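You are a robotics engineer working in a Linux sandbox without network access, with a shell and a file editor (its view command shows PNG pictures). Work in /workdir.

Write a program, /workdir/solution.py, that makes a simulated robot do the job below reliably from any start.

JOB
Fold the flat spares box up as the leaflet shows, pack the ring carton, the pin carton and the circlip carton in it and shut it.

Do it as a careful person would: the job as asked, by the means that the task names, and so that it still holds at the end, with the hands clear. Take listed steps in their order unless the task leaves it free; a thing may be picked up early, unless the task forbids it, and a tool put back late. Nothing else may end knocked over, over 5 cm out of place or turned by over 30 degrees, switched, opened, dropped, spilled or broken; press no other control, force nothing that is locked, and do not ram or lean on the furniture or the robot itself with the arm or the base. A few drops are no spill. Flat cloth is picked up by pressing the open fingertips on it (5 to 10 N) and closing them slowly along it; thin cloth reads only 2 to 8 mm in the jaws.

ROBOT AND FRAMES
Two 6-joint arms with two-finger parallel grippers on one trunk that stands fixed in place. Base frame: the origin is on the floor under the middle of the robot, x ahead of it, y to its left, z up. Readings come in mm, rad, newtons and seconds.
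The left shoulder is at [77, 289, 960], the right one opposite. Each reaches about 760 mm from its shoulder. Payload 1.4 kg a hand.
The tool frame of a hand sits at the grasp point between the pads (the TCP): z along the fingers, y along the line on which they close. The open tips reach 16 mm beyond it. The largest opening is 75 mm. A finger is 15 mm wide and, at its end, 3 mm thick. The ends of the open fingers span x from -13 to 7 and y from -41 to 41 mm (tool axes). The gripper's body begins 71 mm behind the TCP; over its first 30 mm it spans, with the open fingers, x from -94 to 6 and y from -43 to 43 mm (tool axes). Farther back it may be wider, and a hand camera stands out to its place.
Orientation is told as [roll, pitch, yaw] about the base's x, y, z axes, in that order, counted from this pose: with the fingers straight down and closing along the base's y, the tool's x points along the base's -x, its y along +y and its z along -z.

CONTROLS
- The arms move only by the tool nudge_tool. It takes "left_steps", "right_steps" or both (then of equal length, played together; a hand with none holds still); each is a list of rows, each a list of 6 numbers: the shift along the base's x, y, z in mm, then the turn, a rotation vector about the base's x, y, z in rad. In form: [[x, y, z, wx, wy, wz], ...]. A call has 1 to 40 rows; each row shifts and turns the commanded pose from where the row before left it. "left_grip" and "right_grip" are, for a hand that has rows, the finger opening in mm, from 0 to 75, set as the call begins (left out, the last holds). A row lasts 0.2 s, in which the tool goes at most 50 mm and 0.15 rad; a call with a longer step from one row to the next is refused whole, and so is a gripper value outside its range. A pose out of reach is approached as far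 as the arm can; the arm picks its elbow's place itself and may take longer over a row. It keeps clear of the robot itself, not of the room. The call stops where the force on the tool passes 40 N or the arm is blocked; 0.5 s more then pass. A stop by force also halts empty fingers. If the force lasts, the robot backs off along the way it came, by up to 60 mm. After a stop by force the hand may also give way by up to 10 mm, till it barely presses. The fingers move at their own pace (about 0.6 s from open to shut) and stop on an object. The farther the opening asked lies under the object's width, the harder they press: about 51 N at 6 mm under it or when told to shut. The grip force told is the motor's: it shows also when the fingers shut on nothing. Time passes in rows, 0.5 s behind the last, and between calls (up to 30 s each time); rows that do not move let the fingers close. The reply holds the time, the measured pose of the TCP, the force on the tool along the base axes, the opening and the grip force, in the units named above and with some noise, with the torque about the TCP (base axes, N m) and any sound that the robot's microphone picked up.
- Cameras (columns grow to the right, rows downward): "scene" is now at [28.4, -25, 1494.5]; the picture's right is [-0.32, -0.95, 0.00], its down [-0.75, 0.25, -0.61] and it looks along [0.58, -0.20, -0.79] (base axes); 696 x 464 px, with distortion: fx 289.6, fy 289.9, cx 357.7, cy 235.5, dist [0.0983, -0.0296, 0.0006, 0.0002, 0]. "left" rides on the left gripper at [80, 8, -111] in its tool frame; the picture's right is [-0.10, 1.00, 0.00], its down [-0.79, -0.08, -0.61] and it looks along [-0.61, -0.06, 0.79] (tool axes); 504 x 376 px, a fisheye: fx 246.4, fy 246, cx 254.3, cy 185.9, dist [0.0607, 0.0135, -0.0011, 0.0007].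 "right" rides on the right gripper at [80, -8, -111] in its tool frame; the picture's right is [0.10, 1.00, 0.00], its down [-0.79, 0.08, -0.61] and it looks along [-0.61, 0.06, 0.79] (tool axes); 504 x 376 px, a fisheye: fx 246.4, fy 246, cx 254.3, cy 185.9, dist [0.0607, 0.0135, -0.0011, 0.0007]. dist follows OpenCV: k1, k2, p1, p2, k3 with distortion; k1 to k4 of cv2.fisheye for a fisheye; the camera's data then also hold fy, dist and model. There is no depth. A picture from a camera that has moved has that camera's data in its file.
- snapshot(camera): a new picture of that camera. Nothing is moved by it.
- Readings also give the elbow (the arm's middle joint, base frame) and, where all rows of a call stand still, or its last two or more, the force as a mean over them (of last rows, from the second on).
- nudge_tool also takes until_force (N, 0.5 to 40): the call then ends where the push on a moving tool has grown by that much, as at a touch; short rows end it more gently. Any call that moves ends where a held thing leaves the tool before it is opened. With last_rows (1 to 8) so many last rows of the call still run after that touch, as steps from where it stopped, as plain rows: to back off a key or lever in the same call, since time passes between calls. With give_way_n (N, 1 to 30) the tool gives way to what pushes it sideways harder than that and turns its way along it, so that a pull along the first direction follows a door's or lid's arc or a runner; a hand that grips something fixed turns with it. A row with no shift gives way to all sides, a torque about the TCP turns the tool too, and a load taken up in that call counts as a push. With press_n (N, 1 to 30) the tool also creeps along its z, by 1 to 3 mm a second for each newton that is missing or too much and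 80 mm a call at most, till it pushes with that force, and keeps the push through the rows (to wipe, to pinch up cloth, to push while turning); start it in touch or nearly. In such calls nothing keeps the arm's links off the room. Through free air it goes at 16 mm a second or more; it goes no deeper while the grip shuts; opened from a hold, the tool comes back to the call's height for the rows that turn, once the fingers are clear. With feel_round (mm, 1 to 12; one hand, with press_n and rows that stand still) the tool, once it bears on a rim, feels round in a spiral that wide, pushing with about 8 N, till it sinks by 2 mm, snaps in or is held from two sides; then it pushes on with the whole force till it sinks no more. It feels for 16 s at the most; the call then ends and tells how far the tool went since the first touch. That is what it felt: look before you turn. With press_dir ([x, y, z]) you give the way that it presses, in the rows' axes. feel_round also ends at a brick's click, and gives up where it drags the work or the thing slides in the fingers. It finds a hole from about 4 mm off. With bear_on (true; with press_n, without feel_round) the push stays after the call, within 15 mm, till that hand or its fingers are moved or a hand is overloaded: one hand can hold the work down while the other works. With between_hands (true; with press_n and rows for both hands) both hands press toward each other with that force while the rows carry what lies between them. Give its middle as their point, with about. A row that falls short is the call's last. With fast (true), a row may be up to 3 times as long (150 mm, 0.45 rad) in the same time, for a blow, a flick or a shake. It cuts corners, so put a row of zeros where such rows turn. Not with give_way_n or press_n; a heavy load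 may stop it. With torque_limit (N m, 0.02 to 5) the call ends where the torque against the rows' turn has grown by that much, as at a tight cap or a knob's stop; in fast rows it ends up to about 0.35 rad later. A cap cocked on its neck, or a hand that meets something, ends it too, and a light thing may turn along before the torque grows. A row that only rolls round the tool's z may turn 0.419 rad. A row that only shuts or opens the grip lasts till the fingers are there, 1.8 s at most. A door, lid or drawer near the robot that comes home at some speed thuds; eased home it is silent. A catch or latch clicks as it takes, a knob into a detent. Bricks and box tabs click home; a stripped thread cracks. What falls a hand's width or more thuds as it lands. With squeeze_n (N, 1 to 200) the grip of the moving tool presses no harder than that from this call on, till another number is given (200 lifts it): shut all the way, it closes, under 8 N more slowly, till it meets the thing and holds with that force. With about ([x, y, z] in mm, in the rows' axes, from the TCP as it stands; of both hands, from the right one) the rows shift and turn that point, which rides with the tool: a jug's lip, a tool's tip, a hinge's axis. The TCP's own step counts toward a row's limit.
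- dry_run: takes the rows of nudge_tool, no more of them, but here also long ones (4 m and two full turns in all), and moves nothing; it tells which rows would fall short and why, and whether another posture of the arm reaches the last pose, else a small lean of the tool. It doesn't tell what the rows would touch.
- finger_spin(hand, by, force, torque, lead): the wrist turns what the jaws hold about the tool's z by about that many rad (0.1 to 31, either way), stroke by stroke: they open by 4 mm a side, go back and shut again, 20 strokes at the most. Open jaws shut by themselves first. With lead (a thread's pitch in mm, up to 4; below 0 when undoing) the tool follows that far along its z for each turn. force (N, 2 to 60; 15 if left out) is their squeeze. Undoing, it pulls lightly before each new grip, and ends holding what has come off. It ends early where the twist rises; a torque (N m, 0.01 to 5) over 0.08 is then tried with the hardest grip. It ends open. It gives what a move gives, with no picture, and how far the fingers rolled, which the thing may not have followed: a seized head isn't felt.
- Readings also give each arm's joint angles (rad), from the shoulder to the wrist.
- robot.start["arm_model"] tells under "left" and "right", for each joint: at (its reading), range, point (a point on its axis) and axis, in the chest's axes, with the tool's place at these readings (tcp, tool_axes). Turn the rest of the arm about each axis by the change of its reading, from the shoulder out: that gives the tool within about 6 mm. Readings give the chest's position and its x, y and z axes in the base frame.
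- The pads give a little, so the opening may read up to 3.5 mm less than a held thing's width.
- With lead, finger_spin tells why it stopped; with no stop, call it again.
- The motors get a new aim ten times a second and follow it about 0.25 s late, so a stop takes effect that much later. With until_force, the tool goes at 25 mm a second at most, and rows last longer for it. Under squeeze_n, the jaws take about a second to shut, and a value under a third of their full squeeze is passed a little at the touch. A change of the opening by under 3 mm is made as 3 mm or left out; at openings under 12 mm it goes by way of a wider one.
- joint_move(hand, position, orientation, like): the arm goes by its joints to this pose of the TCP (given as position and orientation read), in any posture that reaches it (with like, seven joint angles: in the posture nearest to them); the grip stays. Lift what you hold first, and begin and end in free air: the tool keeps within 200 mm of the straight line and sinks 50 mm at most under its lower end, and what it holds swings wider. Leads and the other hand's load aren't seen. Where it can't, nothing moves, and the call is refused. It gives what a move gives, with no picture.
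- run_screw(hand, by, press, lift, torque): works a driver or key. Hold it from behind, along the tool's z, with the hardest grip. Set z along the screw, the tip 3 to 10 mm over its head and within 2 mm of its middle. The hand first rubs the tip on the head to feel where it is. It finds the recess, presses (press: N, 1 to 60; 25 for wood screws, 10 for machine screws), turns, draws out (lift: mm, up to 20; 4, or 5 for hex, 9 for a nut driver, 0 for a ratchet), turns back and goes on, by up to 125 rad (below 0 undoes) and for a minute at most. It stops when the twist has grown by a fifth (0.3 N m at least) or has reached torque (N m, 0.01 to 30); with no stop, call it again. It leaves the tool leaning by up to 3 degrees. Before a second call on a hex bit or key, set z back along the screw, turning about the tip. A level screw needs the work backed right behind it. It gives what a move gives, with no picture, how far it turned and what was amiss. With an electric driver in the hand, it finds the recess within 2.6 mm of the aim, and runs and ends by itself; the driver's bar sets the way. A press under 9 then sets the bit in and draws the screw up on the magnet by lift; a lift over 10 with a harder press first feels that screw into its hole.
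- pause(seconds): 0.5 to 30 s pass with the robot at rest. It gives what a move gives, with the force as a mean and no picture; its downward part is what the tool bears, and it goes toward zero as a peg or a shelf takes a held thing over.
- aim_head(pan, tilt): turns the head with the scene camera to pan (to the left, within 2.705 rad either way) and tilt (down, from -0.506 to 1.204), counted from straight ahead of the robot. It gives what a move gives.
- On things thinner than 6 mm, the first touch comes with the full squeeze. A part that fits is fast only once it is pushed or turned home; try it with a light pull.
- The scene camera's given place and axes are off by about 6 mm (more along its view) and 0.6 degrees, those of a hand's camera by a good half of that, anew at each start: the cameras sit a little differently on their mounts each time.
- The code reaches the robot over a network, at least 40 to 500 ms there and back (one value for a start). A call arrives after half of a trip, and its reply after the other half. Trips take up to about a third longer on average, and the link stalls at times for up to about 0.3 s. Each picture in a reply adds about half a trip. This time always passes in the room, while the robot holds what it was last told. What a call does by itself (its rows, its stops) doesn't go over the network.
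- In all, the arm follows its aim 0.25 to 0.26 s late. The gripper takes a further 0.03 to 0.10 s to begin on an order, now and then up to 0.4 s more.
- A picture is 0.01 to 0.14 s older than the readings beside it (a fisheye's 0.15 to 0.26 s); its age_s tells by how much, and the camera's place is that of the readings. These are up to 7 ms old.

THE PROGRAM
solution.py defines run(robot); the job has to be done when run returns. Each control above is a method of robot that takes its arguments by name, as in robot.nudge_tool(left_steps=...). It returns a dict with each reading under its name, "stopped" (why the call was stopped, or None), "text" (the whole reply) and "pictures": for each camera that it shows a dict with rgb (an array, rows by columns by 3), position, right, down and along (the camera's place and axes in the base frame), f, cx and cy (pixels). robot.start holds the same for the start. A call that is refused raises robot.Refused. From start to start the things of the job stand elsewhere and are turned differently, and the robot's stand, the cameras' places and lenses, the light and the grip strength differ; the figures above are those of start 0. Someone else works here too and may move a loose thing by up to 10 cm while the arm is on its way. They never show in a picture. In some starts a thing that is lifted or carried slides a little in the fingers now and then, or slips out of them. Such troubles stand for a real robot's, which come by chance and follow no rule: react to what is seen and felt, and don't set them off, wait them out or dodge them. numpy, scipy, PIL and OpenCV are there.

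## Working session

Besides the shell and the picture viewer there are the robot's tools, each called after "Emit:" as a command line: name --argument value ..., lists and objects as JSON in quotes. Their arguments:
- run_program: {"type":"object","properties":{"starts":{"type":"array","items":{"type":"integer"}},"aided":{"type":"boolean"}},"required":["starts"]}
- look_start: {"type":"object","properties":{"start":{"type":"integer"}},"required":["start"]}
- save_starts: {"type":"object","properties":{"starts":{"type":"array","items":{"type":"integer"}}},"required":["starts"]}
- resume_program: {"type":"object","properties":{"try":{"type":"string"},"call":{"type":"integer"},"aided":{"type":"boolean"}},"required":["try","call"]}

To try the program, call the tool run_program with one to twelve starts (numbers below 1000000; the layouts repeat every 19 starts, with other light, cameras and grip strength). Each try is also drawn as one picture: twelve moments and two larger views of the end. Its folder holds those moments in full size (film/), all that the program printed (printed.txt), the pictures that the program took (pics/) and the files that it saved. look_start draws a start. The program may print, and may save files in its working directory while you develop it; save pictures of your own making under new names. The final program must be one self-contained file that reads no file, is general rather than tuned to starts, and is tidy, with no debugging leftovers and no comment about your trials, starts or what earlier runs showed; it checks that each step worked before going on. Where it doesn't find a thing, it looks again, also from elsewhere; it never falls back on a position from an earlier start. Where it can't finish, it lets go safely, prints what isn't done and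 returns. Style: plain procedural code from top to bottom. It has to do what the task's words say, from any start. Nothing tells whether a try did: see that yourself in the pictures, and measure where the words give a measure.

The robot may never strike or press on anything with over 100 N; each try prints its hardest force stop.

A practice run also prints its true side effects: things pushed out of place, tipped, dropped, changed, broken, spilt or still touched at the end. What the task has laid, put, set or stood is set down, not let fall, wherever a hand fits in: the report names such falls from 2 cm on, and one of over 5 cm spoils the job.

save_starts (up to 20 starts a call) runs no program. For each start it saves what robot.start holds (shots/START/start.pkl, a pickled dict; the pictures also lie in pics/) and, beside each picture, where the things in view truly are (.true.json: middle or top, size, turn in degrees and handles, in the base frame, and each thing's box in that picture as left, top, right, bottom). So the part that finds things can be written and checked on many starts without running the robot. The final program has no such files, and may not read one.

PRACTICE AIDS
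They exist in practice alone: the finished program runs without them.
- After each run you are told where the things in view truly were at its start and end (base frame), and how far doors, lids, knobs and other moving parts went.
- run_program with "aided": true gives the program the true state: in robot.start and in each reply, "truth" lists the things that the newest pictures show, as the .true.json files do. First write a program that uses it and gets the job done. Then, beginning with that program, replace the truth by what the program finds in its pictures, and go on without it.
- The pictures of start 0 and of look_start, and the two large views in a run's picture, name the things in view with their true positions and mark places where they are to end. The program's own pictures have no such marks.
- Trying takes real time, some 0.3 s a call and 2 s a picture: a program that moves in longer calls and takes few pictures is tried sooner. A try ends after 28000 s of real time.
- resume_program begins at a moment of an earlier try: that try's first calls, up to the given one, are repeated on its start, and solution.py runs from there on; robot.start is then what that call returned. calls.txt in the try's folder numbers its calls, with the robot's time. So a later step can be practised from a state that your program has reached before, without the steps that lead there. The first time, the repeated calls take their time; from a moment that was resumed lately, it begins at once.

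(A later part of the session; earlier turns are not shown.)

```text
truly, parts that move: flat spares box back wall turns from 90 (shut) to 0 (open) degrees: -0 at the start, -0.5 to 90.6 on the way, 87.5 at the end; flat spares box right back ear turns from 90 (shut) to 0 (open) degrees: 0 at the start, -0.4 to 154.2 on the way, 89.4 at the end; flat spares box lid turns from 90 (shut) to 0 (open) degrees: -0 at the start, -0 to 94.7 on the way, 94.7 at the end; flat spares box right side turns from 90 (shut) to 0 (open) degrees: 0 at the start, 0 to 134.3 on the way, 90 at the end; flat spares box left back ear turns from 90 (shut) to 0 (open) degrees: 0 at the start, -1.1 to 153.9 on the way, 89.6 at the end; flat spares box inner wall turns from 90 (shut) to 0 (open) degrees: -0 at the start, -1.9 to 109.6 on the way, 97.9 at the end; flat spares box right lid wing turns from 90 (shut) to 0 (open) degrees: 0 at the start, 0 to 156.2 on the way, 87.9 at the end; flat spares box left side turns from 90 (shut) to 0 (open) degrees: 0 at the start, 0 to 134.7 on the way, 89.6 at the end

start 85: the program ran to its end; ended at 1332 s after 661 calls; force stops 0; side effects: none; picture: runs/103_start85/film.png
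truly, at the start (base frame, mm): flat spares box middle [494.0, 115.0, 741.0], turned 0.0 degrees; ring carton middle [457.0, -171.0, 749.0], turned -111.0 degrees; flat spares box inside top [494.0, 117.0, 743.0], turned 0.0 degrees; pin carton middle [669.0, -77.0, 750.0], turned 164.0 degrees; circlip carton middle [362.0, -132.0, 749.0], turned -41.0 degrees; flat spares box left side middle [374.0, 114.0, 741.0], turned to 0.0 degrees (shut 90.0, open 0.0); flat spares box left back ear middle [373.0, 210.0, 741.0], turned to 0.0 degrees (shut 90.0, open 0.0); flat spares box left front ear middle [374.0, 17.0, 741.0], turned to -0.0 degrees (shut 90.0, open 0.0); flat spares box inner wall middle [495.0, -35.0, 741.0], turned to 0.0 degrees (shut 90.0, open 0.0); flat spares box left lid wing middle [383.0, 304.0, 741.0], turned to 0.0 degrees (shut 90.0, open 0.0); flat spares box back wall middle [494.0, 211.0, 741.0], turned to -0.0 degrees (shut 90.0, open 0.0); flat spares box front wall middle [495.0, 19.0, 741.0], turned to -0.0 degrees (shut 90.0, open 0.0); flat spares box wall top middle [495.0, -8.0, 741.0], turned to -0.0 degrees (shut 90.0, open 0.0); flat spares box lid middle [493.0, 301.0, 741.0], turned to 0.0 degrees (shut 90.0, open 0.0); flat spares box right side middle [615.0, 116.0, 741.0], turned to 0.0 degrees (shut 90.0, open 0.0); flat spares box right back ear middle [614.0, 211.0, 741.0], turned to 0.0 degrees (shut 90.0, open 0.0)
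truly, at the end (base frame, mm): flat spares box middle [424.0, 52.0, 741.0], turned 26.0 degrees; flat spares box inside top [423.0, 53.0, 743.0], turned 26.0 degrees; flat spares box back wall middle [392.0, 117.0, 766.0], turned to 87.5 degrees (shut 90.0, open 0.0); flat spares box lid middle [421.0, 58.0, 786.0], turned to 95.1 degrees (shut 90.0, open 0.0); flat spares box right side middle [511.0, 95.0, 766.0], turned to 89.7 degrees (shut 90.0, open 0.0); flat spares box left front ear middle [394.0, -40.0, 766.0], turned to 89.6 degrees (shut 90.0, open 0.0)
truly, parts that move: flat spares box left side turns from 90 (shut) to 0 (open) degrees: 0 at the start, 0 to 130.9 on the way, 89.7 at the end; flat spares box left back ear turns from 90 (shut) to 0 (open) degrees: 0 at the start, 0 to 158 on the way, 89.6 at the end; flat spares box left front ear turns from 90 (shut) to 0 (open) degrees: -0 at the start, -0 to 135.7 on the way, 89.6 at the end; flat spares box inner wall turns from 90 (shut) to 0 (open) degrees: 0 at the start, 0 to 108.9 on the way, 89.5 at the end; flat spares box left lid wing turns from 90 (shut) to 0 (open) degrees: 0 at the start, -0.1 to 151.6 on the way, 87.8 at the end; flat spares box back wall turns from 90 (shut) to 0 (open) degrees: -0 at the start, -0.3 to 90.6 on the way, 87.5 at the end; flat spares box front wall turns from 90 (shut) to 0 (open) degrees: -0 at the start, -0.1 to 102.7 on the way, 89.4 at the end; flat spares box wall top turns from 90 (shut) to 0 (open) degrees: -0 at the start, -0 to 96.2 on the way, 89.6 at the end

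start 86: the program ran to its end; ended at 1335 s after 666 calls; force stops 0; side effects: none; picture: runs/103_start86/film.png
truly, at the start (base frame, mm): flat spares box middle [331.0, 113.0, 741.0], turned 15.0 degrees; ring carton middle [319.0, -183.0, 749.0], turned 128.0 degrees; flat spares box inside top [331.0, 114.0, 743.0], turned 15.0 degrees; pin carton middle [199.0, -94.0, 750.0], turned -164.0 degrees; circlip carton middle [416.0, -123.0, 749.0], turned 89.0 degrees; flat spares box back wall middle [307.0, 205.0, 741.0], turned to -0.0 degrees (shut 90.0, open 0.0); flat spares box left side middle [214.0, 82.0, 741.0], turned to 0.0 degrees (shut 90.0, open 0.0); flat spares box front wall middle [355.0, 20.0, 741.0], turned to -0.0 degrees (shut 90.0, open 0.0); flat spares box left back ear middle [191.0, 175.0, 741.0], turned to 0.0 degrees (shut 90.0, open 0.0); flat spares box wall top middle [362.0, -7.0, 741.0], turned to -0.0 degrees (shut 90.0, open 0.0); flat spares box right side middle [448.0, 143.0, 741.0], turned to 0.0 degrees (shut 90.0, open 0.0); flat spares box inner wall middle [369.0, -33.0, 741.0], turned to -0.0 degrees (shut 90.0, open 0.0); flat spares box left front ear middle [239.0, -12.0, 741.0], turned to -0.0 degrees (shut 90.0, open 0.0); flat spares box right back ear middle [424.0, 235.0, 741.0], turned to 0.0 degrees (shut 90.0, open 0.0); flat spares box lid middle [284.0, 293.0, 741.0], turned to -0.0 degrees (shut 90.0, open 0.0); flat spares box right front ear middle [472.0, 49.0, 741.0], turned to -0.0 degrees (shut 90.0, open 0.0)
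truly, at the end (base frame, mm): flat spares box middle [396.0, 55.0, 741.0], turned 1.0 degrees; flat spares box inside top [396.0, 57.0, 743.0], turned 1.0 degrees; flat spares box left back ear middle [325.0, 122.0, 766.0], turned to 89.7 degrees (shut 90.0, open 0.0); flat spares box back wall middle [395.0, 128.0, 766.0], turned to 87.5 degrees (shut 90.0, open 0.0); flat spares box lid middle [396.0, 62.0, 787.0], turned to 94.6 degrees (shut 90.0, open 0.0); flat spares box left lid wing middle [303.0, 58.0, 769.0], turned to 87.8 degrees (shut 90.0, open 0.0); leaflet middle [616.0, 179.0, 873.0], turned -90.0 degrees; flat spares box left side middle [299.0, 53.0, 766.0], turned to 89.6 degrees (shut 90.0, open 0.0)
truly, parts that move: flat spares box back wall turns from 90 (shut) to 0 (open) degrees: -0 at the start, -0.7 to 90.6 on the way, 87.5 at the end; flat spares box left side turns from 90 (shut) to 0 (open) degrees: 0 at the start, 0 to 134.6 on the way, 89.6 at the end; flat spares box front wall turns from 90 (shut) to 0 (open) degrees: -0 at the start, -0 to 97.1 on the way, 89.5 at the end; flat spares box left back ear turns from 90 (shut) to 0 (open) degrees: 0 at the start, -0.9 to 157.2 on the way, 89.7 at the end; flat spares box wall top turns from 90 (shut) to 0 (open) degrees: -0 at the start, -0 to 97.7 on the way, 81 at the end; flat spares box right side turns from 90 (shut) to 0 (open) degrees: 0 at the start, 0 to 134.5 on the way, 89.6 at the end; flat spares box inner wall turns from 90 (shut) to 0 (open) degrees: -0 at the start, -0 to 110.1 on the way, 98.1 at the end; flat spares box left front ear turns from 90 (shut) to 0 (open) degrees: -0 at the start, -0.9 to 134.1 on the way, 89.6 at the end
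```

```bash
cd /workdir; ./p "" 130 '!!|--- (end|fail)|Error|thud'
```

```text
== 103_start75
 189 !! the box does not look as it should 
 314 !! the box does not look as it should 
 360 !! the right hand was stopped at the box 
--- end at call 729, clock 1402
== 103_start76
--- end at call 724, clock 1587
== 103_start77
 549 !! the box does not look as it should 
--- end at call 702, clock 1550
== 103_start78
--- end at call 631, clock 1340
== 103_start79
  64 !! the box does not look as it should 
 136 !! the box does not look as it should 
 393 !! the inner wall was not caught 
 428 !! the inner wall was not caught 
 558 !! the inner wall was not caught 
 566 !! the inner wall's tabs have not clicked home 
--- fail at call 566, clock 1171
== 103_start80
 401 !! the left hand lost the card 
 614 !! the lid did not come over 
 647 !! the lid did not come over 
 682 !! the lid did not come over 
 719 !! the lid did not come over 
 753 !! the lid did not come over 
 769 !! the box does not look as it should 
 806 !! the lid did not come over 
 818 !! the lid does not stay shut 
--- fail at call 818, clock 1890
== 103_start81
 205 !! the box does not look as it should 
 502 !! a carton is not in the jaws 
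   [596] heard: thud
 620 !! the circlip carton was not found 
--- fail at call 620, clock 1521
== 103_start82
--- end at call 624, clock 1335
== 103_start83
 269 !! the box did not follow the hand 
 383 !! the inner wall was not caught 
--- end at call 713, clock 1598
== 103_start84
 287 !! the inner wall was not caught 
--- end at call 689, clock 1608
== 103_start85
--- end at call 661, clock 1332
== 103_start86
 188 !! the box does not look as it should 
--- end at call 666, clock 1334
```

```bash
cd /workdir && grep -v '^$' runs/103_start81/out.txt | sed -n '/--- pack_cartons/,$p' | sed 's/ box 0 0 y0//' | cut -c1-150 | head -40; echo; grep -v '^$' runs/103_start80/out.txt | sed -n '/--- raise_back/,$p' | sed 's/ box 0 0 y0//'| cut -c1-150 | head -90
```

```text
--- pack_cartons at call 488, clock 1241
 488 >> pack lid: r 0.0/0.6 at [-48.   4.   0.] z [-36.   0. -93.] hold [0, 0] [ -0.   0. 100.] var 0.0 1s
 502 !! a carton is not in the jaws 
 510 A 211/224 (+421 -49 +150)
 513 >> pack lid: r 0.0/0.6 at [48.  4.  5.] z [ -0. -57. -82.] hold [0, 0] [  0.  -0. 100.] var 0.0 1s
 529 r 137/187 72/75 45/56 (+420 -49 +150)
 540 >> pack lid: l 0.0/1.7 at [ 109. -167.    2.] z [-56. -16. -81.] hold [0, 0] [ -0.   0. 100.] var 0.0 1s
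 554 l 122/152 (+421 -50 +150)
 566 >> pack lid: l 0.0/0.7 at [-64.   4.   5.] z [-33. -33. -88.] hold [0, 0] [  0.  -0. 100.] var 0.0 1s
 580 l 81/101 (+421 -50 +150)
 590 >> slide r at [ 50. -68.  24.] from [422. -49. 150.] to [ 455. -165.  135.]
 593 r 120/125 (+421 -49 +150)
   [596] heard: thud
 601 r 127/128 (+454 -164 +136)
 601 >> pack lid: r 0.0/1.1 at [-32.   4.   5.] z [   0.   -0. -100.] hold [0, 0] [ -0.  -0. 100.] var 0.0 4s
 620 !! the circlip carton was not found 
Traceback (most recent call last):
  File "solution.py", line 3202, in run
  File "solution.py", line 2883, in pack_cartons
<run_path>.Failed: the circlip carton was not found
--- fail at call 620, clock 1521

--- raise_back at call 373, clock 926
 373 >> lift flap: l 0.0/0.5 at [  0. 292.] z [  0. -10. -99.] hold [  0. -20.] [ 13.  15. -98.] var 0.0 1s
 379 l 101/106 (+396 +89 -1)
       pushed 100% 6.5 N 
 392 l 135/160 72/74 140/142 (+396 +89 -1)
 392 >> grip lid: l 0.4/2.3 at [-40 234] z [ 26. -59. -76.] hold [-32.  20.] [  0.  41. -91.] var 0.0 1s
 397 l 186/218 (+396 +89 -1)
   [401] stopped in row 22 (right hand): the force on the tool passed its limit at 40 N (the readings are from after the stop); the commanded pose is 
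 401 !! the left hand lost the card 
 413 A 215/216 (+417 +27 +7)
 413 >> grip lid: l 0.8/3.2 at [-40 234] z [ 26. -50. -83.] hold [-64.  40.] [  4.  60. -80.] var 0.5 1s
   [414] right hand out of reach, approached as far as the arm can: row 2 (row 2: joint 4 at its end (1 is at the shoulder); short by 30.0 mm and 0.08
 418 l 147/174 (+417 +27 +7)
 429 l 90/125 104/107 127/134 (+417 +26 +8)
--- fold_wings at call 429, clock 1064
 429 >> grip lid: l 0.4/1.2 at [  0 234] z [ 26. -59. -77.] hold [-32. -20.] [  0.  21. -98.] var 0.0 1s
 434 l 53/68 (+417 +26 +8)
 448 l 73/81 76/79 131/137 (+417 +26 +8)
 448 >> slide r at [-50. -68.  24.] from [417.  26.   8.] to [425.  45.  30.]
 452 r 76/81 (+418 +25 +8)
 460 r 81/86 (+430 +40 +30)
 460 >> grip wing-: l 0.1/0.5 at [-122  220] z [  0. -31. -95.] hold [-50. -68.] [   0.    0. -100.] var 0.0 1s
 462 r 82/86 (+431 +39 +30)
 468 l 58/77 (+429 +39 +30)
 482 l 141/167 44/55 72/79 (+427 +40 +30)
 482 >> grip wing+: l 0.3/0.3 at [122 220] z [  0. -32. -95.] hold [-50. -68.] [0. 0. 0.] var 0.0 0s
 486 l 66/89 50/54 145/159 (+427 +40 +30)
 499 l 128/158 44/49 163/180 (+427 +40 +30)
 499 >> grip flap: l 2.0/2.5 at [ 20 272] z [ 50. -35. -79.] hold [-50. -68.] [0. 0. 0.] var 0.0 0s
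 501 l 82/93 (+427 +40 +30)
   [511] left hand out of reach, approached as far as the arm can: row 1 (row 1: the arm can't take that pose from this posture; short by 0.0 mm and 0
 515 l 119/158 36/67 98/115 (+426 +44 +30)
--- pack_cartons at call 515, clock 1263
 515 >> pack lid: r 0.0/0.1 at [-48.   4.   3.] z [  9.  -8. -99.] hold [0, 0] [  0.   0. 100.] var 0.0 1s
 533 r 91/120 (+425 +46 +30)
 544 >> pack lid: r 0.0/0.6 at [64.  4.  2.] z [ 44. -17. -88.] hold [0, 0] [  0.  -0. 100.] var 0.0 1s
 560 r 74/102 105/119 128/138 (+422 +50 +30)
 571 >> pack lid: r 0.0/0.1 at [24.  4.  2.] z [ 35.  -9. -93.] hold [0, 0] [  0.  -0. 100.] var 0.0 1s
 584 r 88/105 (+423 +50 +30)
--- shut_box at call 595, clock 1400
 595 >> shut flap: l 0.6/1.2 at 30.0 z [-17.  -0. -98.] hold [-50. -69.] [  0.  62. -79.] var 0.0 0s
 597 r 167/193 (+421 +52 +30)
 604 l 49/54 (+421 +52 +30)
       pushed 82% 4.0 N 
 614 !! the lid did not come over 
 622 A 194/203 (+437 +46 +19)
 626 A 194/203 (+438 +46 +19)
 626 >> shut flap: l 0.3/0.9 at 0.0 z [   0.   -0. -100.] hold [-25. -69.] [  0.  62. -79.] var 0.5 0s
 630 r 137/152 132/152 179/192 (+437 +46 +19)
 637 l 100/115 (+437 +45 +19)
       pushed 79% 4.2 N 
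 647 !! the lid did not come over 
 655 A 188/203 (+443 +47 +15)
 659 A 191/203 (+443 +47 +15)
 659 >> shut flap: l 1.0/1.6 at 30.0 z [ 17.  -0. -98.] hold [  0. -69.] [  0.  62. -79.] var 1.0 0s
 663 r 146/184 124/180 180/189 (+443 +46 +15)
 672 l 46/71 47/143 174/189 (+444 +47 +15)
       pushed 79% 3.7 N 
 682 !! the lid did not come over 
 690 A 185/203 (+453 +43 +9)
 694 A 185/203 (+454 +43 +9)
 694 >> shut flap: l 1.1/2.0 at -30.0 z [-17.  -0. -98.] hold [ 25. -69.] [  0.  62. -79.] var 1.5 4s
 698 r 123/150 112/175 175/194 (+454 +41 +10)
 705 l 86/111 (+453 +40 +9)
       pushed 84% 4.6 N 
 719 !! the lid did not come over 
 727 A 190/203 (+451 +34 +14)
 731 A 193/203 (+451 +35 +14)
 731 >> shut flap: l 1.9/2.6 at 30.0 z [ 34.  -0. -94.] hold [  0. -69.] [  0.  62. -79.] var 2.0 4s
 735 r 152/185 137/190 182/190 (+451 +33 +14)
 744 l 50/69 52/149 172/188 (+452 +32 +14)
       pushed 80% 3.9 N 
 753 !! the lid did not come over 
 761 A 191/203 (+468 +28 +2)
 765 A 190/203 (+468 +28 +2)
 765 >> slide l at [-50. -68.  24.] from [468.  28.   2.] to [425.  45.  30.]
 769 !! the box does not look as it should 
 769 l 25/38 (+468 +28 +2)
 775 A 191/203 (+468 +27 +2)
 779 A 193/203 (+468 +28 +2)
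 779 >> shut flap: l 1.5/2.5 at 0.0 z [ 50.  -0. -87.] hold [  0. -69.] [ -0.  62. -79.] var 3.0 4s
 783 r 143/190 116/180 174/187 (+468 +27 +2)
 792 l 48/80 103/160 170/185 (+469 +24 +2)
       pushed 87% 4.4 N 
 806 !! the lid did not come over 
 814 A 195/198 (+480 +21 -5)
 818 A 195/197 (+480 +21 -5)
 818 !! the lid does not stay shut 
Traceback (most recent call last):
  File "solution.py", line 3202, in run
```

```bash
cd /workdir && cat src/n_shut.py; cat dev/pic.py
```

```text
# ---------------------------------------------------------------- shutting the lid

TUCK_LID = 64 * DEG  # the lid's angle at which the flap is pushed over the front wall


def lid_track(job, u, bases, count, every=1):
    """Tool poses (candidate, stage) in which the open hand's front finger brings the lid up and over till it is ajar."""
    back, lid = fold(job, "back") / DEG, fold(job, "lid") / DEG
    edge = place(present_panels(job)[INDEX["lid"]], [0, 252.6, 0])[2] - table_height(job)
    pitch = np.interp(edge, [60, 76], [-22, -36])
    # Rows: back wall, lid and the hand's pitch in degrees, the finger's depth past the lid's edge, and its push.
    rows = np.array([(back, lid, pitch, 22, 0.8), (88, max(24, lid), -36, 55, 1.5), (90, max(52, lid + 3), -34, 70, 1.5)])
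    table = between(rows, np.interp(np.linspace(*rows[[0, 2], :2].sum(1), count), rows[:, :2].sum(1), range(3)))
    stages = [folded(job, dict(back=row[0] * DEG, lid=row[1] * DEG)) for row in table]
    box = box_pose(job.x)[1]
    turns = table[:, 2:3] * DEG * box[:, 0]
    rots = turn(turns) @ bases[:, None]
    points = claw_points(WIDE, [-np.sign(bases[0, :, 1] @ box[:, 1])])[::every]
    lids = [poses[INDEX["lid"]] for poses in stages]
    positions = [touch_positions(rots[:, k], points, place(lid, [u, 252.6, 0]), lid[1][:, 1], lid[1][:, 2], table[k, 3])[0]
                 for k, lid in enumerate(lids)]
    normals = np.array([lid[1][:, 2] for lid in lids])
    return SimpleNamespace(stages=stages, points=np.stack(positions, 1), rots=rots, turns=turns, normals=normals,
                           forces=table[:, 4:] * normals, steering=0.08)


def lid_stop(job, position, rot, angle):
    """The tool's position, in line with position, at which its rear finger stands just behind the back wall
    and its front finger holds the lid down to angle."""
    box = box_pose(job.x)
    claws = turned(box[1].T @ rot, claw_points(WIDE))
    front = claws[:, 1] < np.median(claws[:, 1])
    v = WALL_V + 5 - claws[~front, 1].min()
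    out = np.array([0, np.cos(angle), np.sin(angle)])
    height = (HALF_CARD - ((claws[front] + [0, v - WALL_V, -WALL_H]) @ out).min()) / out[2]
    return place(box, [local(box, position)[0], v, height])


def tuck_track(job, u):
    """The track on which a fingertip pushes the flap upright."""
    back, lid, flap = (fold(job, name) for name in ("back", "lid", "flap"))
    stages = [folded(job, dict(flap=angle)) for angle in np.linspace(flap, 1.5 * np.pi - back - lid, 12)]
    inward = box_pose(job.x)[1][:, 1]
    points = np.array([place(poses[INDEX["flap"]], [u, 292, -HALF_CARD]) for poses in stages]) - 8 * EZ
    points[:, 2] = np.maximum(points[:, 2], job.x[2] + 55)
    return SimpleNamespace(points=np.vstack([points, points[-1] + 6 * inward]), normals=np.tile(inward, (13, 1)),
                           forces=np.outer([*np.linspace(1, 3.5, 12), 4], inward), steering=0.08)


def tuck_choices(job, hand):
    inward = box_pose(job.x)[1][:, 1]
    rots = tool_choices(heading_of(inward), [15], np.arange(-36, 37, 12), [90, 270])
    tips = TIP + 2.5 * np.sign(rots[:, :, 1] @ inward)[:, None] * EY
    us = np.repeat([-20, 0, 20], len(rots))
    rots, tips = np.tile(rots, (3, 1, 1)), np.tile(tips, (3, 1))
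    points = in_box(job, us[:, None, None] * EX + [[0, -100, 76], [0, -56, 62]])
    stages = [folded(job, dict(back=np.pi / 2, lid=TUCK_LID, flap=flap * DEG)) for flap in (57, 115)]
    rated = path_costs(job, hand, points - np.einsum("nij,nj->ni", rots, tips)[:, None], np.repeat(rots[:, None], 2, 1),
                       0, stages, 4 * inward, ("flap", "lid", *FRONT_PANELS), FINGER_SIDE != 0)
    rated.rots, rated.tips, rated.us = rots[rated.keep], tips[rated.keep], us[rated.keep]
    rated.costs += 1 + rated.rots[:, 2, 2] + 0.005 * np.abs(rated.us)
    return rated


def plan_shut(job, move):
    tucks, options = {hand: tuck_choices(job, hand) for hand in HANDS}, []
    touched = ["lid", "flap", "back", "back ear-", "back ear+"]
    for u, twist in grid_points([-30, 0, 30], [90, 270], [0])[:, :2]:
        bases = tool_choices(box_heading(job, -EY), [0], np.arange(-30, 31, 10), [twist])
        track = lid_track(job, u, bases, 7, 3)
        start = track.points[:, :1] - 35 * track.rots[:, :1, :, 2] - 8 * track.normals[0]
        stops = [[lid_stop(job, position, rot, angle) for angle in (TUCK_LID, np.pi / 2)]
                 for position, rot in zip(track.points[:, -1], track.rots[:, -1])]
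        positions, rots = np.concatenate([start, track.points, stops], 1), track.rots[:, [0, *range(7), 6, 6]]
        forces = np.vstack([np.zeros(3), track.forces, -2 * EZ, -6 * EZ])
        for hand in HANDS:
            rated = path_costs(job, hand, positions, rots, WIDE, track.stages[:1] + track.stages, forces, touched,
                               FINGER_SIDE != 0)
            rated.costs += 3 * (1 + bases[rated.keep, 2, 2]) + 0.003 * abs(u)
            tuck = tucks[OTHER[hand]]
            for i in best_few(rated, 6) if len(tuck.keep) else ():
                costs = (tuck.costs + crowding(arms_gap(tuck.balls, rated.balls[i, -2:]).min(1), 16, 40)
                         + crowding(arms_gap(tuck.aimed, rated.aimed[i, -2:]).min(1), 14, 30))
                k = costs.argmin()
                pusher = SimpleNamespace(hand=OTHER[hand], rot=tuck.rots[k], tip=tuck.tips[k], at=tuck.us[k])
                options.append(SimpleNamespace(hand=hand, cost=rated.costs[i] + costs[k], balls=rated.balls[i, :-2],
                                               aimed=rated.aimed[i, :-2], rot=bases[rated.keep[i]], tip=np.zeros(3), at=u,
                                               points=track.points[0], forces=track.forces, pusher=pusher))
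    return pair_up(job, options, "rim", track.stages)


def bring_lid_over(job, plan):
    hand = plan.hand
    track = lid_track(job, plan.at, plan.rot[None], 20)
    rot = track.rots[0, 0]
    travel(job, hand, (track.points[0, 0] - 35 * rot[:, 2] - 8 * track.normals[0], rot), WIDE)
    glance(job, hand)
    track = lid_track(job, plan.at, plan.rot[None], 20)
    track.points = track.points[0]
    slide(job, hand, (track.points[0] - 6 * track.normals[0], track.rots[0, 0]), 8)
    expect(job, "back", 70 * DEG, 15 * DEG)
    expect(job, "lid", 40 * DEG, 15 * DEG)
    if push_along(job, plan, track, 30, 1, 25)[0] < 17:
        raise Failed("the lid did not come over")
    plan.rot = track.rots[0, -1]
    expect(job, "back", 88 * DEG, 2 * DEG)
    expect(job, "lid", 52 * DEG, 5 * DEG)


def lower_lid(job, plan, angle, force):
    """Presses the lid down to an angle. Returns the force that it last took."""
    here, down = tool_pose(job, plan.hand)[0], np.tile(-EZ, (4, 1))
    goal = lid_stop(job, here, plan.rot, angle)
    track = SimpleNamespace(points=np.linspace([*goal[:2], here[2]], goal, 4), normals=down, forces=force * down, steering=0.05)
    expect(job, "lid", angle, 4 * DEG)
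    return push_along(job, plan, track, 12, 4, 15)[1] if here[2] > goal[2] + 1 else force * down[0]


def set_lid_ajar(job, plan):
    """Holds the lid so high that the upright flap clears the front wall, and corrects it by eye."""
    force = lower_lid(job, plan, TUCK_LID, 1.6)
    for _ in range(4):
        glance(job, plan.pusher.hand)
        miss = fold(job, "back") + fold(job, "lid") - np.pi / 2 - TUCK_LID
        if abs(miss) < 2.5 * DEG:
            return
        goal = tool_pose(job, plan.hand)[0] + np.clip(70 * miss, -8, 14) * EZ
        through(job, plan.hand, [goal] * 2, plan.rot, plan.tip, [force] * 2, rest=1)
        expect(job, "lid", fold(job, "lid") - miss, 5 * DEG)
    glance(job, plan.pusher.hand)


def draw_back(job, hand, offsets):
    """Takes a hand off the box through offsets in the box frame, as far as it reaches."""
    position, rot = tool_pose(job, hand)
    job.arms[hand].holds = None
    points = position + np.array(offsets) @ box_pose(job.x)[1].T
    reached = np.cumprod(motor_joints(job, hand, points, np.tile(rot, (len(points), 1, 1)))[1] > 0) > 0
    if reached.any():
        through(job, hand, points[reached], rot, np.zeros(3), free=True)
    if not reached.all():
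        stand_off(job, hand, 20)


def tuck_flap(job, plan):
    """While one hand holds the lid ajar, the other pushes the flap upright and keeps it so till it is in the box."""
    pusher, holder = plan.pusher, job.arms[plan.hand]
    draw_back(job, pusher.hand, [(0, 0, 0), (0, -2, 3), (0, -14, 8), (0, -28, 16), (0, -40, 24)])
    travel(job, pusher.hand, at_tip(in_box(job, [pusher.at, -100, 76]), pusher.rot, pusher.tip))
    set_lid_ajar(job, plan)
    track = tuck_track(job, pusher.at)
    slide(job, pusher.hand, at_tip(track.points[0] - 5 * track.normals[0], pusher.rot, pusher.tip), 8, tip=pusher.tip)
    holder.holds, holder.hold_aim = np.zeros(3), holder.aim.copy()
    pusher.force = push_along(job, pusher, track, 9, 1.5, 12)[1]
    holder.holds = None
    reach = box_tip(job, pusher)[1]
    if reach < -60:
        raise Failed("the flap did not go over the front wall")
    for angle, back in ((70, 2.5), (75, 4.25), (80, 5.5)):
        lean_on(job, pusher, [pusher.at, reach - back, 56], [0, 3.5, 0], 2)
        lower_lid(job, plan, angle * DEG, 4)
    draw_back(job, pusher.hand, [(0, -1, 0), (0, -5, 3), (0, -14, 10), (0, -25, 25)])


def shut_lid(job, move, plan):
    take_hold(job, plan)
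    bring_lid_over(job, plan)
    tuck_flap(job, plan)
    lower_lid(job, plan, 92 * DEG, 5)
    wait(job, 3)
    draw_back(job, plan.hand, [(0, min(up, 10), up) for up in (1, 3, 5, 8, 11, 14, 18, 22, 35, 50)])
    for name, angle in (("back", 88), ("lid", 93), ("flap", 86)):
        expect(job, name, angle * DEG, 20 * DEG)


def is_shut(job):
    """With the hands clear, looks whether the lid lies on the box and hides the cartons."""
    let_go(job)
    doubt(job, PANELS[INDEX["flap"]].line, 20 * DEG)
    view = look_again(job)
    return (fold(job, "back") + fold(job, "lid") > 172 * DEG
            and not any(find_carton(job, view, name, job.x[:3], 90) for name in CARTON_SIZE))


def shut_box(job):
    move = SimpleNamespace(planner=plan_shut, player=shut_lid, liked=FLAT_STANDS + WING_STANDS, fair=1.8, panel="flap")
    for attempt in range(7):
        try_move(job, move, attempt)
        if is_shut(job):
            return
        if attempt % 2 and min(fold(job, "flap") - 43 * DEG, fold(job, "wing-") - 76 * DEG, fold(job, "wing+") - 76 * DEG) < 0:
            fold_wings(job)
    raise Failed("the lid does not stay shut")


# ---------------------------------------------------------------- the job

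STEPS = [("finding the flat box", survey),
         ("standing the side walls up", raise_sides),
         ("folding the ears in", fold_ears),
         ("raising the front wall", raise_front),
         ("rolling the inner wall over till its tabs click", lock_front),
         ("squaring the back ears", square_back_ears),
         ("raising the back wall", raise_back),
         ("folding the lid's wings and flap", fold_wings),
         ("packing the cartons", pack_cartons),
         ("shutting the lid", shut_box)]


def run(robot):
    job = new_job(robot)
    for k, (_, step) in enumerate(STEPS):
        try:
            step(job)
        except (Failed, robot.Refused) as trouble:
            print(f"Stopped, as {trouble}. Not done: {'; '.join(what for what, _ in STEPS[k:])}.")
            break
    else:
        print("The box is folded, packed and shut.")
    try:
        let_go(job)
    except (Failed, robot.Refused) as trouble:
        print(f"The hands are not both clear, as {trouble}.")
"""pic.py RUN CALL...: the views taken at these calls with the model's edges drawn in"""
exec(open('/workdir/dev/offline.py').read())
log,V=views_of(sys.argv[1]); out=[]
for c in map(int,sys.argv[2:]):
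    v=min(V,key=lambda v:abs(v.call-c)); view=_new_view(v.job,v.name,v.pic); im=np.ascontiguousarray(v.pic['rgb'][...,::-1])
    e=visible_edges(view,view.camera,present_panels(v.job))
    im=cv2.resize(im,None,fx=1.4,fy=1.4)
    for p in e.pixels: cv2.circle(im,tuple(((p+.5)*1.4).astype(int)),1,(0,255,0),-1)
    cv2.putText(im,'%d %s'%(v.call,v.name),(5,20),0,0.6,(0,0,255),2)
    out.append(cv2.resize(im,(705,526)) if v.name=='scene' else im[:526,:705])
out+=[out[0]*0]*(len(out)%2)
cv2.imwrite('/workdir/pic.png',np.vstack([np.hstack(out[i:i+2]) for i in range(0,len(out),2)]))
```

```bash
cd /workdir && python3 dev/pic.py 103_start81 593 601 605 610 && cp pic.png pic1.png && python3 dev/pic.py 103_start80 597 604 620 637 && sed -n '594,622p' runs/103_start81/calls.txt | cut -c1-200
```

```text
594 1458.5 s nudge_tool
595 1462.4 s nudge_tool
596 1468.1 s nudge_tool
597 1469.5 s nudge_tool
598 1471.2 s nudge_tool
599 1472.9 s nudge_tool
600 1474.5 s aim_head
601 1474.9 s snapshot
602 1482.6 s nudge_tool
603 1484.0 s pause
604 1484.4 s snapshot
605 1486.3 s nudge_tool
606 1491.4 s nudge_tool
607 1492.8 s aim_head
608 1493.2 s snapshot
609 1495.5 s aim_head
610 1496.0 s snapshot
611 1498.1 s aim_head
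612 1501.9 s nudge_tool
613 1502.3 s snapshot
614 1506.4 s nudge_tool
615 1509.9 s nudge_tool
616 1510.3 s snapshot
617 1514.2 s nudge_tool
618 1517.3 s nudge_tool
619 1517.7 s snapshot
620 1521.4 s nudge_tool
```

View /workdir/pic1.png

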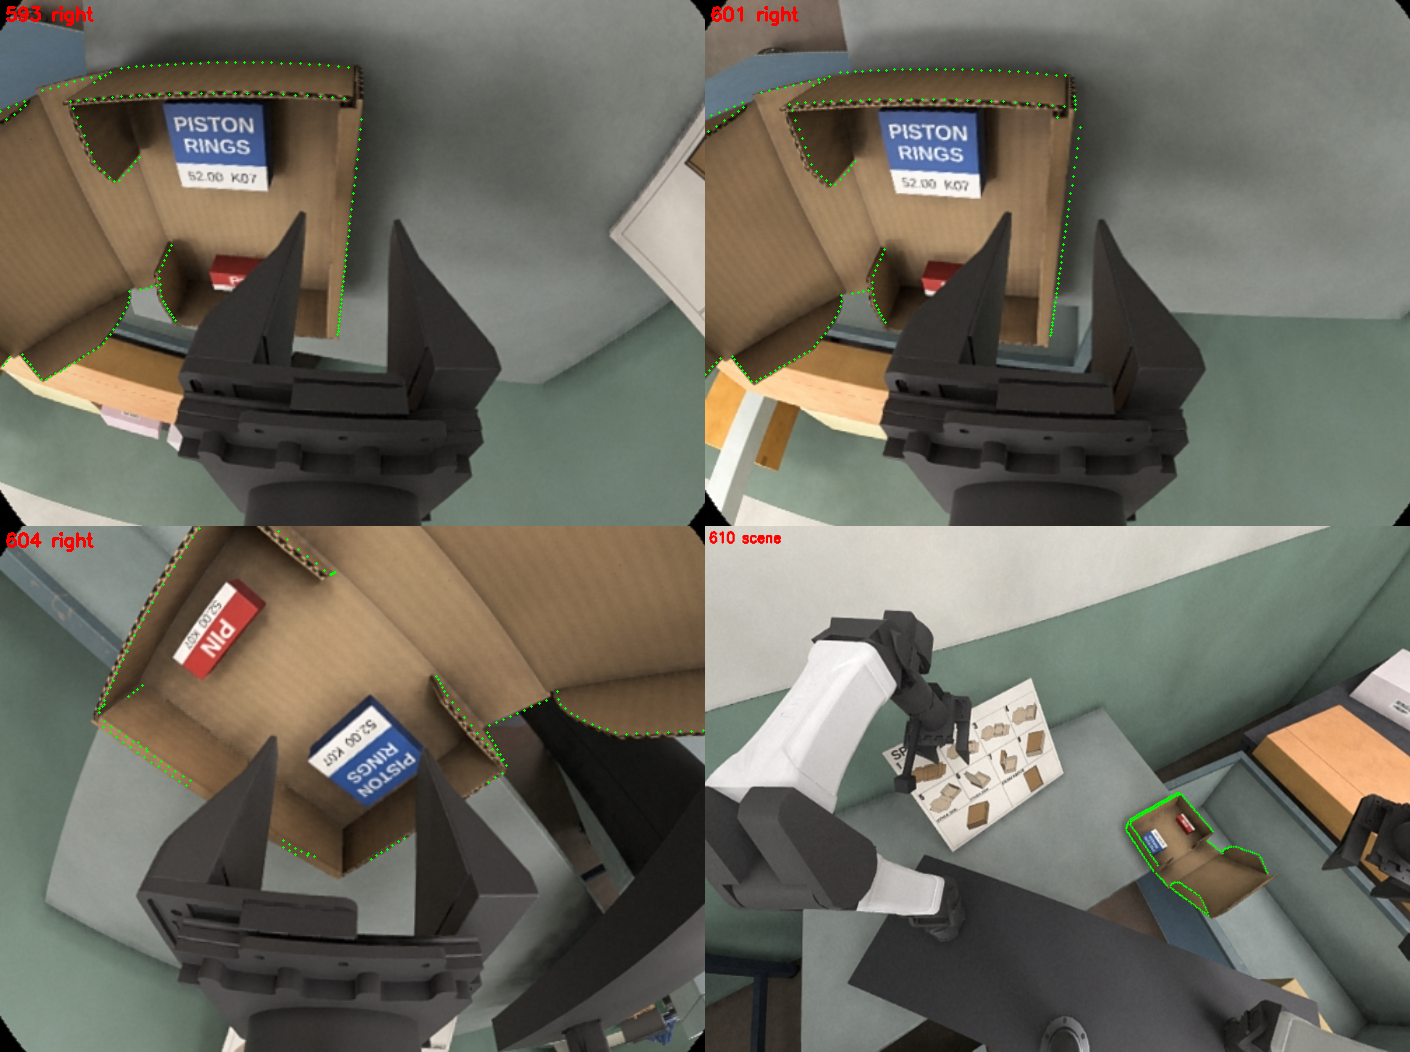

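View /workdir/pic.png

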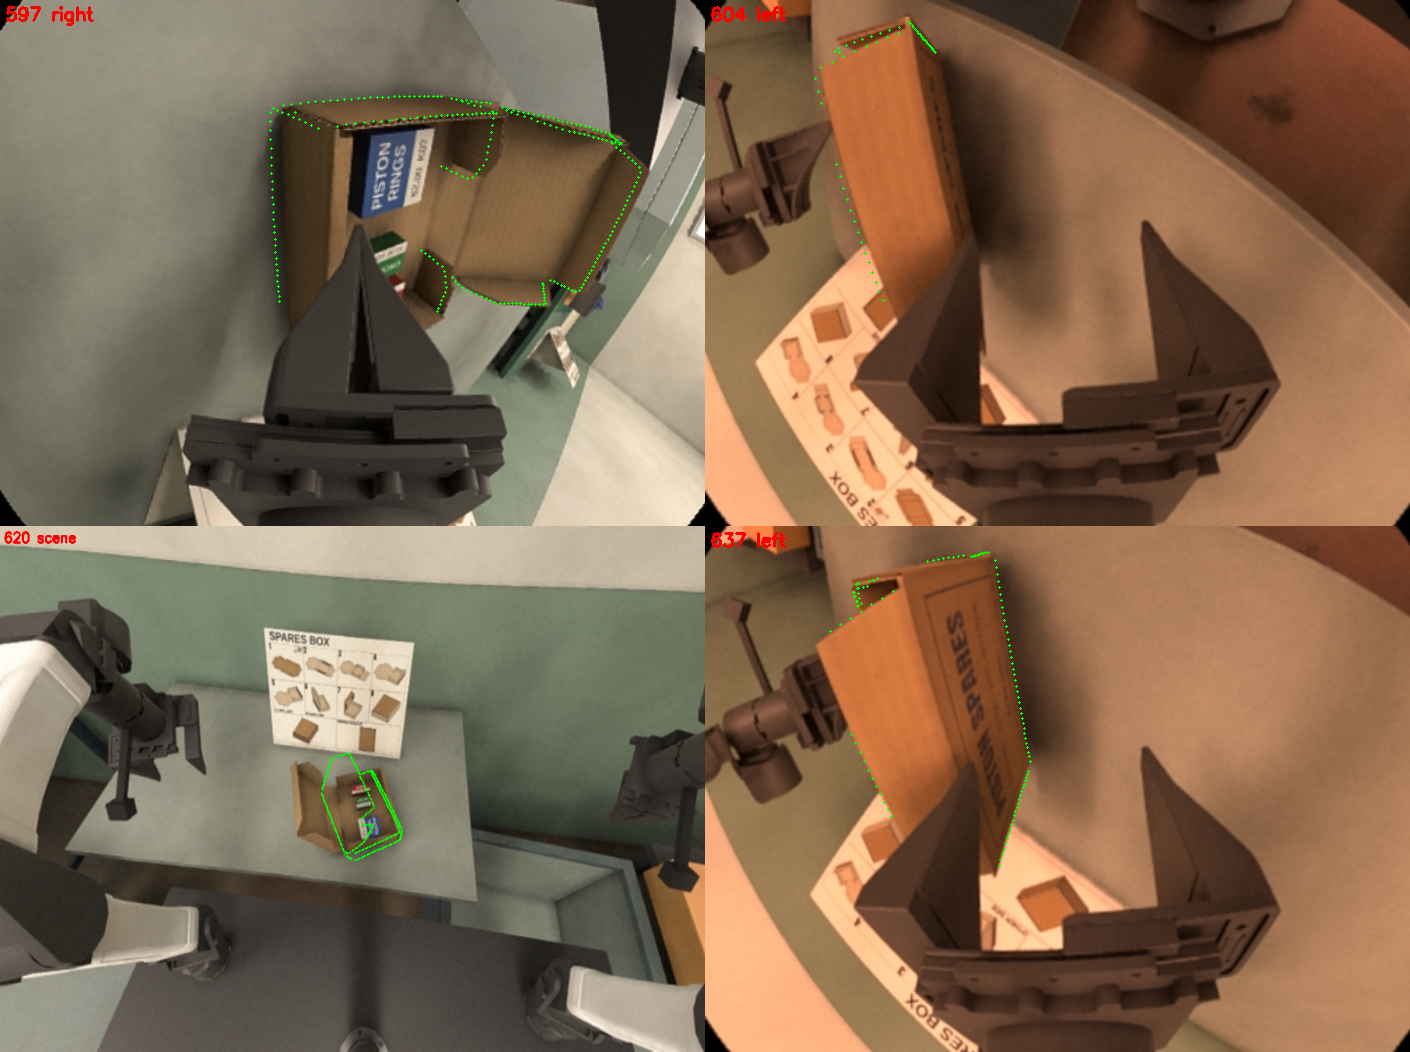

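```bash
cd /workdir && cat src/d_things.py; cat src/z_dev.py | sed -n 1,91p
```

```text
# ---------------------------------------------------------------- finding things on the table

CARTON_SIZE = {"ring": np.array([56.0, 56.0, 18.0]), "pin": np.array([54.0, 22.0, 20.0]),
               "circlip": np.array([40.0, 30.0, 18.0])}
CARTON_COLOUR = {"ring": (2, 0, 0.35), "pin": (0, 1, 0.45), "circlip": (1, 0, 0.22)}  # channel, over channel, by
LEAFLET_HALF, LEAFLET_HEIGHT, LEAFLET_LEAN = 210.0, 265.0, 28 * DEG
CARTON_POINTS = grid_points([-0.5, 0, 0.5], [-0.5, 0, 0.5], [-0.5, 0.5])


def table_map(job, view, middle, reach, step, height):
    """A picture laid on the level plane at height, as logarithms of its colours over the table's grey.

    Rows run along x.
    """
    offsets = step * np.arange(-int(reach / step), int(reach / step) + 1)
    x, y = np.meshgrid(middle[0] + offsets, middle[1] + offsets, indexing="ij")
    points = np.stack([x, y, np.full(x.shape, height)], -1)
    camera = view_camera(job, view)
    pixels = project(view.picture, camera, points)
    seen = (sample(view.mask, pixels, 1.0) < 0.5) & (unit(local(camera, points))[..., 2] > 0.3)
    colours = np.log(sample(cv2.GaussianBlur(view.picture["rgb"].astype(np.float32), (0, 0), 0.7), pixels, 0.0) + 6)
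    grey = colours[seen & (np.hypot(x - middle[0], y - middle[1]) < 330) & (np.ptp(colours, axis=-1) < 0.4)]
    if len(grey):
        warmth = grey[:, 0] - grey[:, 2]
        colours = colours - np.median(grey[warmth < np.percentile(warmth, 20) + 0.18], 0)
    return SimpleNamespace(points=points, step=step, seen=seen, colours=colours, eye=camera[0], height=height)


def soft(values, width):
    return np.clip(values / width, -1, 1)


def card_likeness(chart):
    warmth, light = chart.colours[..., 0] - chart.colours[..., 2], chart.colours.mean(-1)
    return np.minimum(soft(warmth - 0.25, 0.1), soft(light + 0.75, 0.1))


def shadow_of(chart, points):
    """Where the chart shows points that lie above or below its plane."""
    return (chart.eye + (points - chart.eye) * (chart.eye[2] - chart.height) / (chart.eye[2] - points[..., 2:]))[..., :2]


def match_shape(chart, likeness, shapes, near, reach, yaws, ring):
    """Searches a chart for a thing within reach of the point near. Returns how well it matches, and x, y and yaw.

    shapes are its convex parts as points round its middle; a ring that wide round them should look unlike it.
    """
    half = int((max(np.abs(shadow_of(chart, near + part @ spin(2, yaw).T) - near[:2]).max()
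                    for part in shapes for yaw in yaws) + ring) / chart.step) + 2
    image = cv2.copyMakeBorder((likeness * chart.seen).astype(np.float32), *[half] * 4, cv2.BORDER_CONSTANT, value=0)
    allowed = (np.linalg.norm(chart.points[..., :2] - near[:2], axis=-1) <= reach).astype(np.uint8)
    disc = cv2.getStructuringElement(cv2.MORPH_ELLIPSE, (2 * round(ring / chart.step) + 1,) * 2)
    best = (-1.0, 0.0, 0.0, 0.0)
    for yaw in yaws:
        shape = np.zeros((2 * half + 1,) * 2, np.uint8)
        for part in shapes:
            corners = (shadow_of(chart, near + part @ spin(2, yaw).T) - near[:2]) / chart.step + half
            cv2.fillConvexPoly(shape, cv2.convexHull((corners[:, ::-1] * 16).round().astype(np.int32)), 1, shift=4)
        around = cv2.dilate(shape, disc) - shape
        pattern = (shape / shape.sum() - around / around.sum()).astype(np.float32) / 2
        _, score, _, (j, i) = cv2.minMaxLoc(cv2.matchTemplate(image, pattern, cv2.TM_CCORR), allowed)
        best = max(best, (score, *chart.points[i, j, :2], yaw))
    return best


def find_box(job, view, near, reach, yaws):
    """Searches a view for the box as it is thought to be folded."""
    chart = table_map(job, view, near, reach + 330, 5.0, job.x[2])
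    poses = panel_poses((np.zeros(3), np.eye(3)), job.x[FOLDS])
    shapes = [place(pose, np.pad(panel.corners, ((0, 0), (0, 1)))) for panel, pose in zip(PANELS, poses)]
    return match_shape(chart, card_likeness(chart), shapes, np.array([*near[:2], job.x[2]]), reach, yaws, 25)


def find_leaflet(job, view):
    """Notes the pose of the leaflet's foot, whose x points away from the box, if the view shows it."""
    chart = table_map(job, view, job.x, 720, 6.0, table_height(job))
    white = soft(chart.colours.min(-1) - 0.22, 0.08)
    patches = chart.points[cv2.blur(white * chart.seen, (17, 17)) > 0.5]
    if len(patches) == 0:
        return False
    foot = patches[np.linalg.norm(patches - job.x[:3], axis=1).argmin()]
    yaw = heading_of(foot)
    for height, reach, span, step in ((200, 260, 48, 4), (200, 100, 15, 3), (40, 40, 6, 1)):
        sheet = np.array([[z * np.tan(LEAFLET_LEAN), y, z] for y in (-LEAFLET_HALF, LEAFLET_HALF) for z in (0, height)])
        yaws = yaw + np.arange(-span, span + 1, step) * DEG
        score, x, y, yaw = match_shape(chart, white, [sheet], foot, reach, yaws, 10 + height / 7)
        foot = np.array([x, y, table_height(job)])
    if score > 0.3:
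        job.leaflet = foot, spin(2, yaw)
    return score > 0.3


def find_table(job, view):
    """Notes where the table's top is seen, or is covered by the blank."""
    chart = table_map(job, view, job.x, 620, 5.0, table_height(job))
    plain = chart.seen & (np.ptp(chart.colours, axis=-1) < 0.13) & (np.abs(chart.colours.mean(-1)) < 0.45)
    beyond = np.min([outside(panel, local(box_pose(job.x), chart.points)) for panel in PANELS], 0)
    depth = cv2.distanceTransform((beyond < 1).astype(np.uint8), cv2.DIST_L2, 3) * chart.step
    top = cv2.morphologyEx((plain | (depth > 30)).astype(np.uint8), cv2.MORPH_CLOSE, np.ones((21, 21), np.uint8))
    job.table = chart.points[0, 0, :2], chart.step, top.astype(np.float32)


def note_footing(job):
    """Notes the area between the things that stand on the table, all of which bears a carton for sure."""
    feet = [in_box(job, grid_points([-WALL_U, WALL_U], [-WALL_V, WALL_V], [0])), *(pose[0] for pose in job.cartons.values())]
    if job.leaflet[0][0] < 2000:
        feet.append(place(job.leaflet, np.outer([-LEAFLET_HALF, LEAFLET_HALF], EY)))
    job.footing = cv2.convexHull(np.vstack(feet)[:, :2].astype(np.float32))


def on_table(job, points):
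    origin, step, top = job.table
    return sample(top, (points[..., 1::-1] - origin[::-1]) / step, 0.0) > 0.5


def carton_likeness(chart, name):
    channel, other, margin = CARTON_COLOUR[name]
    colours = chart.colours
    return np.minimum(soft(colours[..., channel] - colours[..., other] - margin, 0.1),
                      soft(colours[..., channel] - colours[..., 3 - channel - other] - 0.08, 0.08))


def find_carton(job, view, name, near, reach):
    """Searches a view for a carton within reach of a point. Notes its pose, and tells whether it was seen."""
    size = CARTON_SIZE[name]
    top = table_height(job) + size[2]
    chart = table_map(job, view, near, reach + 60, 2.0, top - 4)
    coloured = cv2.blur(((carton_likeness(chart, name) > 0) & chart.seen).astype(np.float32), (21, 21)) * 42 ** 2
    coloured *= np.linalg.norm(chart.points[..., :2] - near[:2], axis=-1) < reach
    coloured *= (local(job.leaflet, chart.points)[..., 0] < 150) & (leaflet_gaps(job, chart.points) > 0)
    if coloured.max() < 160:
        return False
    middle = chart.points.reshape(-1, 3)[coloured.argmax()]
    chart = table_map(job, view, middle, 110, 1.0, top)
    label = soft(chart.colours.min(-1) - 0.2, 0.08)
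    likeness = np.maximum(carton_likeness(chart, name), label)
    score, x, y, yaw = match_shape(chart, likeness, [CARTON_POINTS * size - [0, 0, size[2] / 2]], chart.points[110, 110], 32,
                                   np.arange(0, 180, 3) * DEG, 6)
    if score > 0.3:
        job.cartons[name] = np.array([x, y, top - size[2] / 2]), spin(2, yaw)
    return score > 0.3


def block_gaps(pose, half, points):
    return np.linalg.norm(np.maximum(np.abs(local(pose, points)) - half, 0), axis=-1)


def leaflet_gaps(job, points):
    """Distances from the leaning leaflet, and from the wall that may stand behind it."""
    x, y, z = np.moveaxis(local(job.leaflet, points), -1, 0)
    beyond = np.maximum([z * np.sin(LEAFLET_LEAN) - x * np.cos(LEAFLET_LEAN), np.abs(y) - LEAFLET_HALF, z - LEAFLET_HEIGHT], 0)
    return np.minimum(np.linalg.norm(beyond, axis=0), 225 - x)


def thing_gaps(job, points):
    """Distances from the leaflet and the cartons that are not packed."""
    gaps = leaflet_gaps(job, points) - 4
    for name, pose in job.cartons.items():
        if name not in job.packed:
            gaps = np.minimum(gaps, block_gaps(pose, CARTON_SIZE[name] / 2, points))
    return gaps


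# ---------------------------------------------------------------- DEV HARNESS
import pickle, copy, base64, time, traceback
np.set_printoptions(precision=1, suppress=True, linewidth=200)
DEV = SimpleNamespace(calls=0, log=[], truth={}, views=[], moved=True, step='')


_out = open('out.txt', 'w')
_print = print


def print(*a, **k):
    _print(*a, file=_out, flush=True)


class Proxy:
    def __init__(self, robot):
        self._r = robot
        self.start = robot.start
        self.Refused = robot.Refused

    def __getattr__(self, name):
        f = getattr(self._r, name)

        def call(**kw):
            DEV.calls += 1
            r = f(**kw)
            if name == 'snapshot' and DEV.moved:
                DEV.truth = {}
            DEV.moved = name != 'snapshot'
            for t in r.get('truth', []) or []:
                DEV.truth[t['name'].replace('flat spares box ', '')] = t
            DEV.log.append((DEV.calls, name, kw, {k: v for k, v in r.items() if k != 'pictures'}))
            if name != 'snapshot':
                extra = [l for l in r['text'].split('\n') if not l.startswith(('clock', 'left_', 'right_', 'chest', 'head pan', 'left joints', 'right joints', 'stops so far'))]
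                if extra:
                    print('   [%d]' % DEV.calls, ' | '.join(extra)[:260])
            return r
        return call


TRUE_NAMES = ['left side', 'left front ear', 'left back ear', 'right side', 'right front ear', 'right back ear', 'front wall', 'wall top', 'inner wall', 'back wall', 'lid', 'lid flap', 'left lid wing', 'right lid wing']
SHORT = ['s-', 'fe-', 'be-', 's+', 'fe+', 'be+', 'fr', 'rim', 'in', 'bk', 'lid', 'flp', 'w-', 'w+']


def frozen(job):
    return {k: copy.deepcopy(v) for k, v in vars(job).items() if k not in ('robot', 'reply')}


_new_view = new_view


def new_view(job, name, picture):
    ok, buf = cv2.imencode('.png', picture['rgb'])
    DEV.views.append((DEV.calls, name, {k: v for k, v in picture.items() if k != 'rgb'}, buf, frozen(job), dict(DEV.truth)))
    return _new_view(job, name, picture)


def ckpt(job, label, step=None, quiet=False):
    pickle.dump((DEV.calls, frozen(job), step or label), open('ckpt_%s.pkl' % label, 'wb'))
    if not quiet: print('--- %s at call %d, clock %.0f' % (label, DEV.calls, job.reply.get('clock', 0)))


def dev_job(robot):
    robot = Proxy(robot)
    if RESUME is None:
        return new_job(robot), None
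    label, blob = RESUME
    DEV.calls, state, step = pickle.loads(base64.b64decode(blob))
    label = label or step
    [vars(a).setdefault('asked', 75.0) for a in state['arms'].values()]
    state.setdefault('footing', cv2.convexHull(np.array([[200,-190],[400,-180],[630,0],[630,400],[250,150]],np.float32)))
    return SimpleNamespace(robot=robot, reply=robot.start, **state), label


def run(robot):
    job, label = dev_job(robot)
    try:
        for name, step in DEV_STEPS:
            if label is not None and name != label:
                continue
            label = None
            ckpt(job, name)
            DEV.step = name
            step(job)
        ckpt(job, 'end')
        let_go(job)
    except Exception:
        print(''.join(l for l in traceback.format_exc(limit=-4).splitlines(True) if l.startswith('  File') or not l.startswith(' ')))
        ckpt(job, 'fail')
    finally:
        pickle.dump((DEV.log, DEV.views), open('log.pkl', 'wb'))
```

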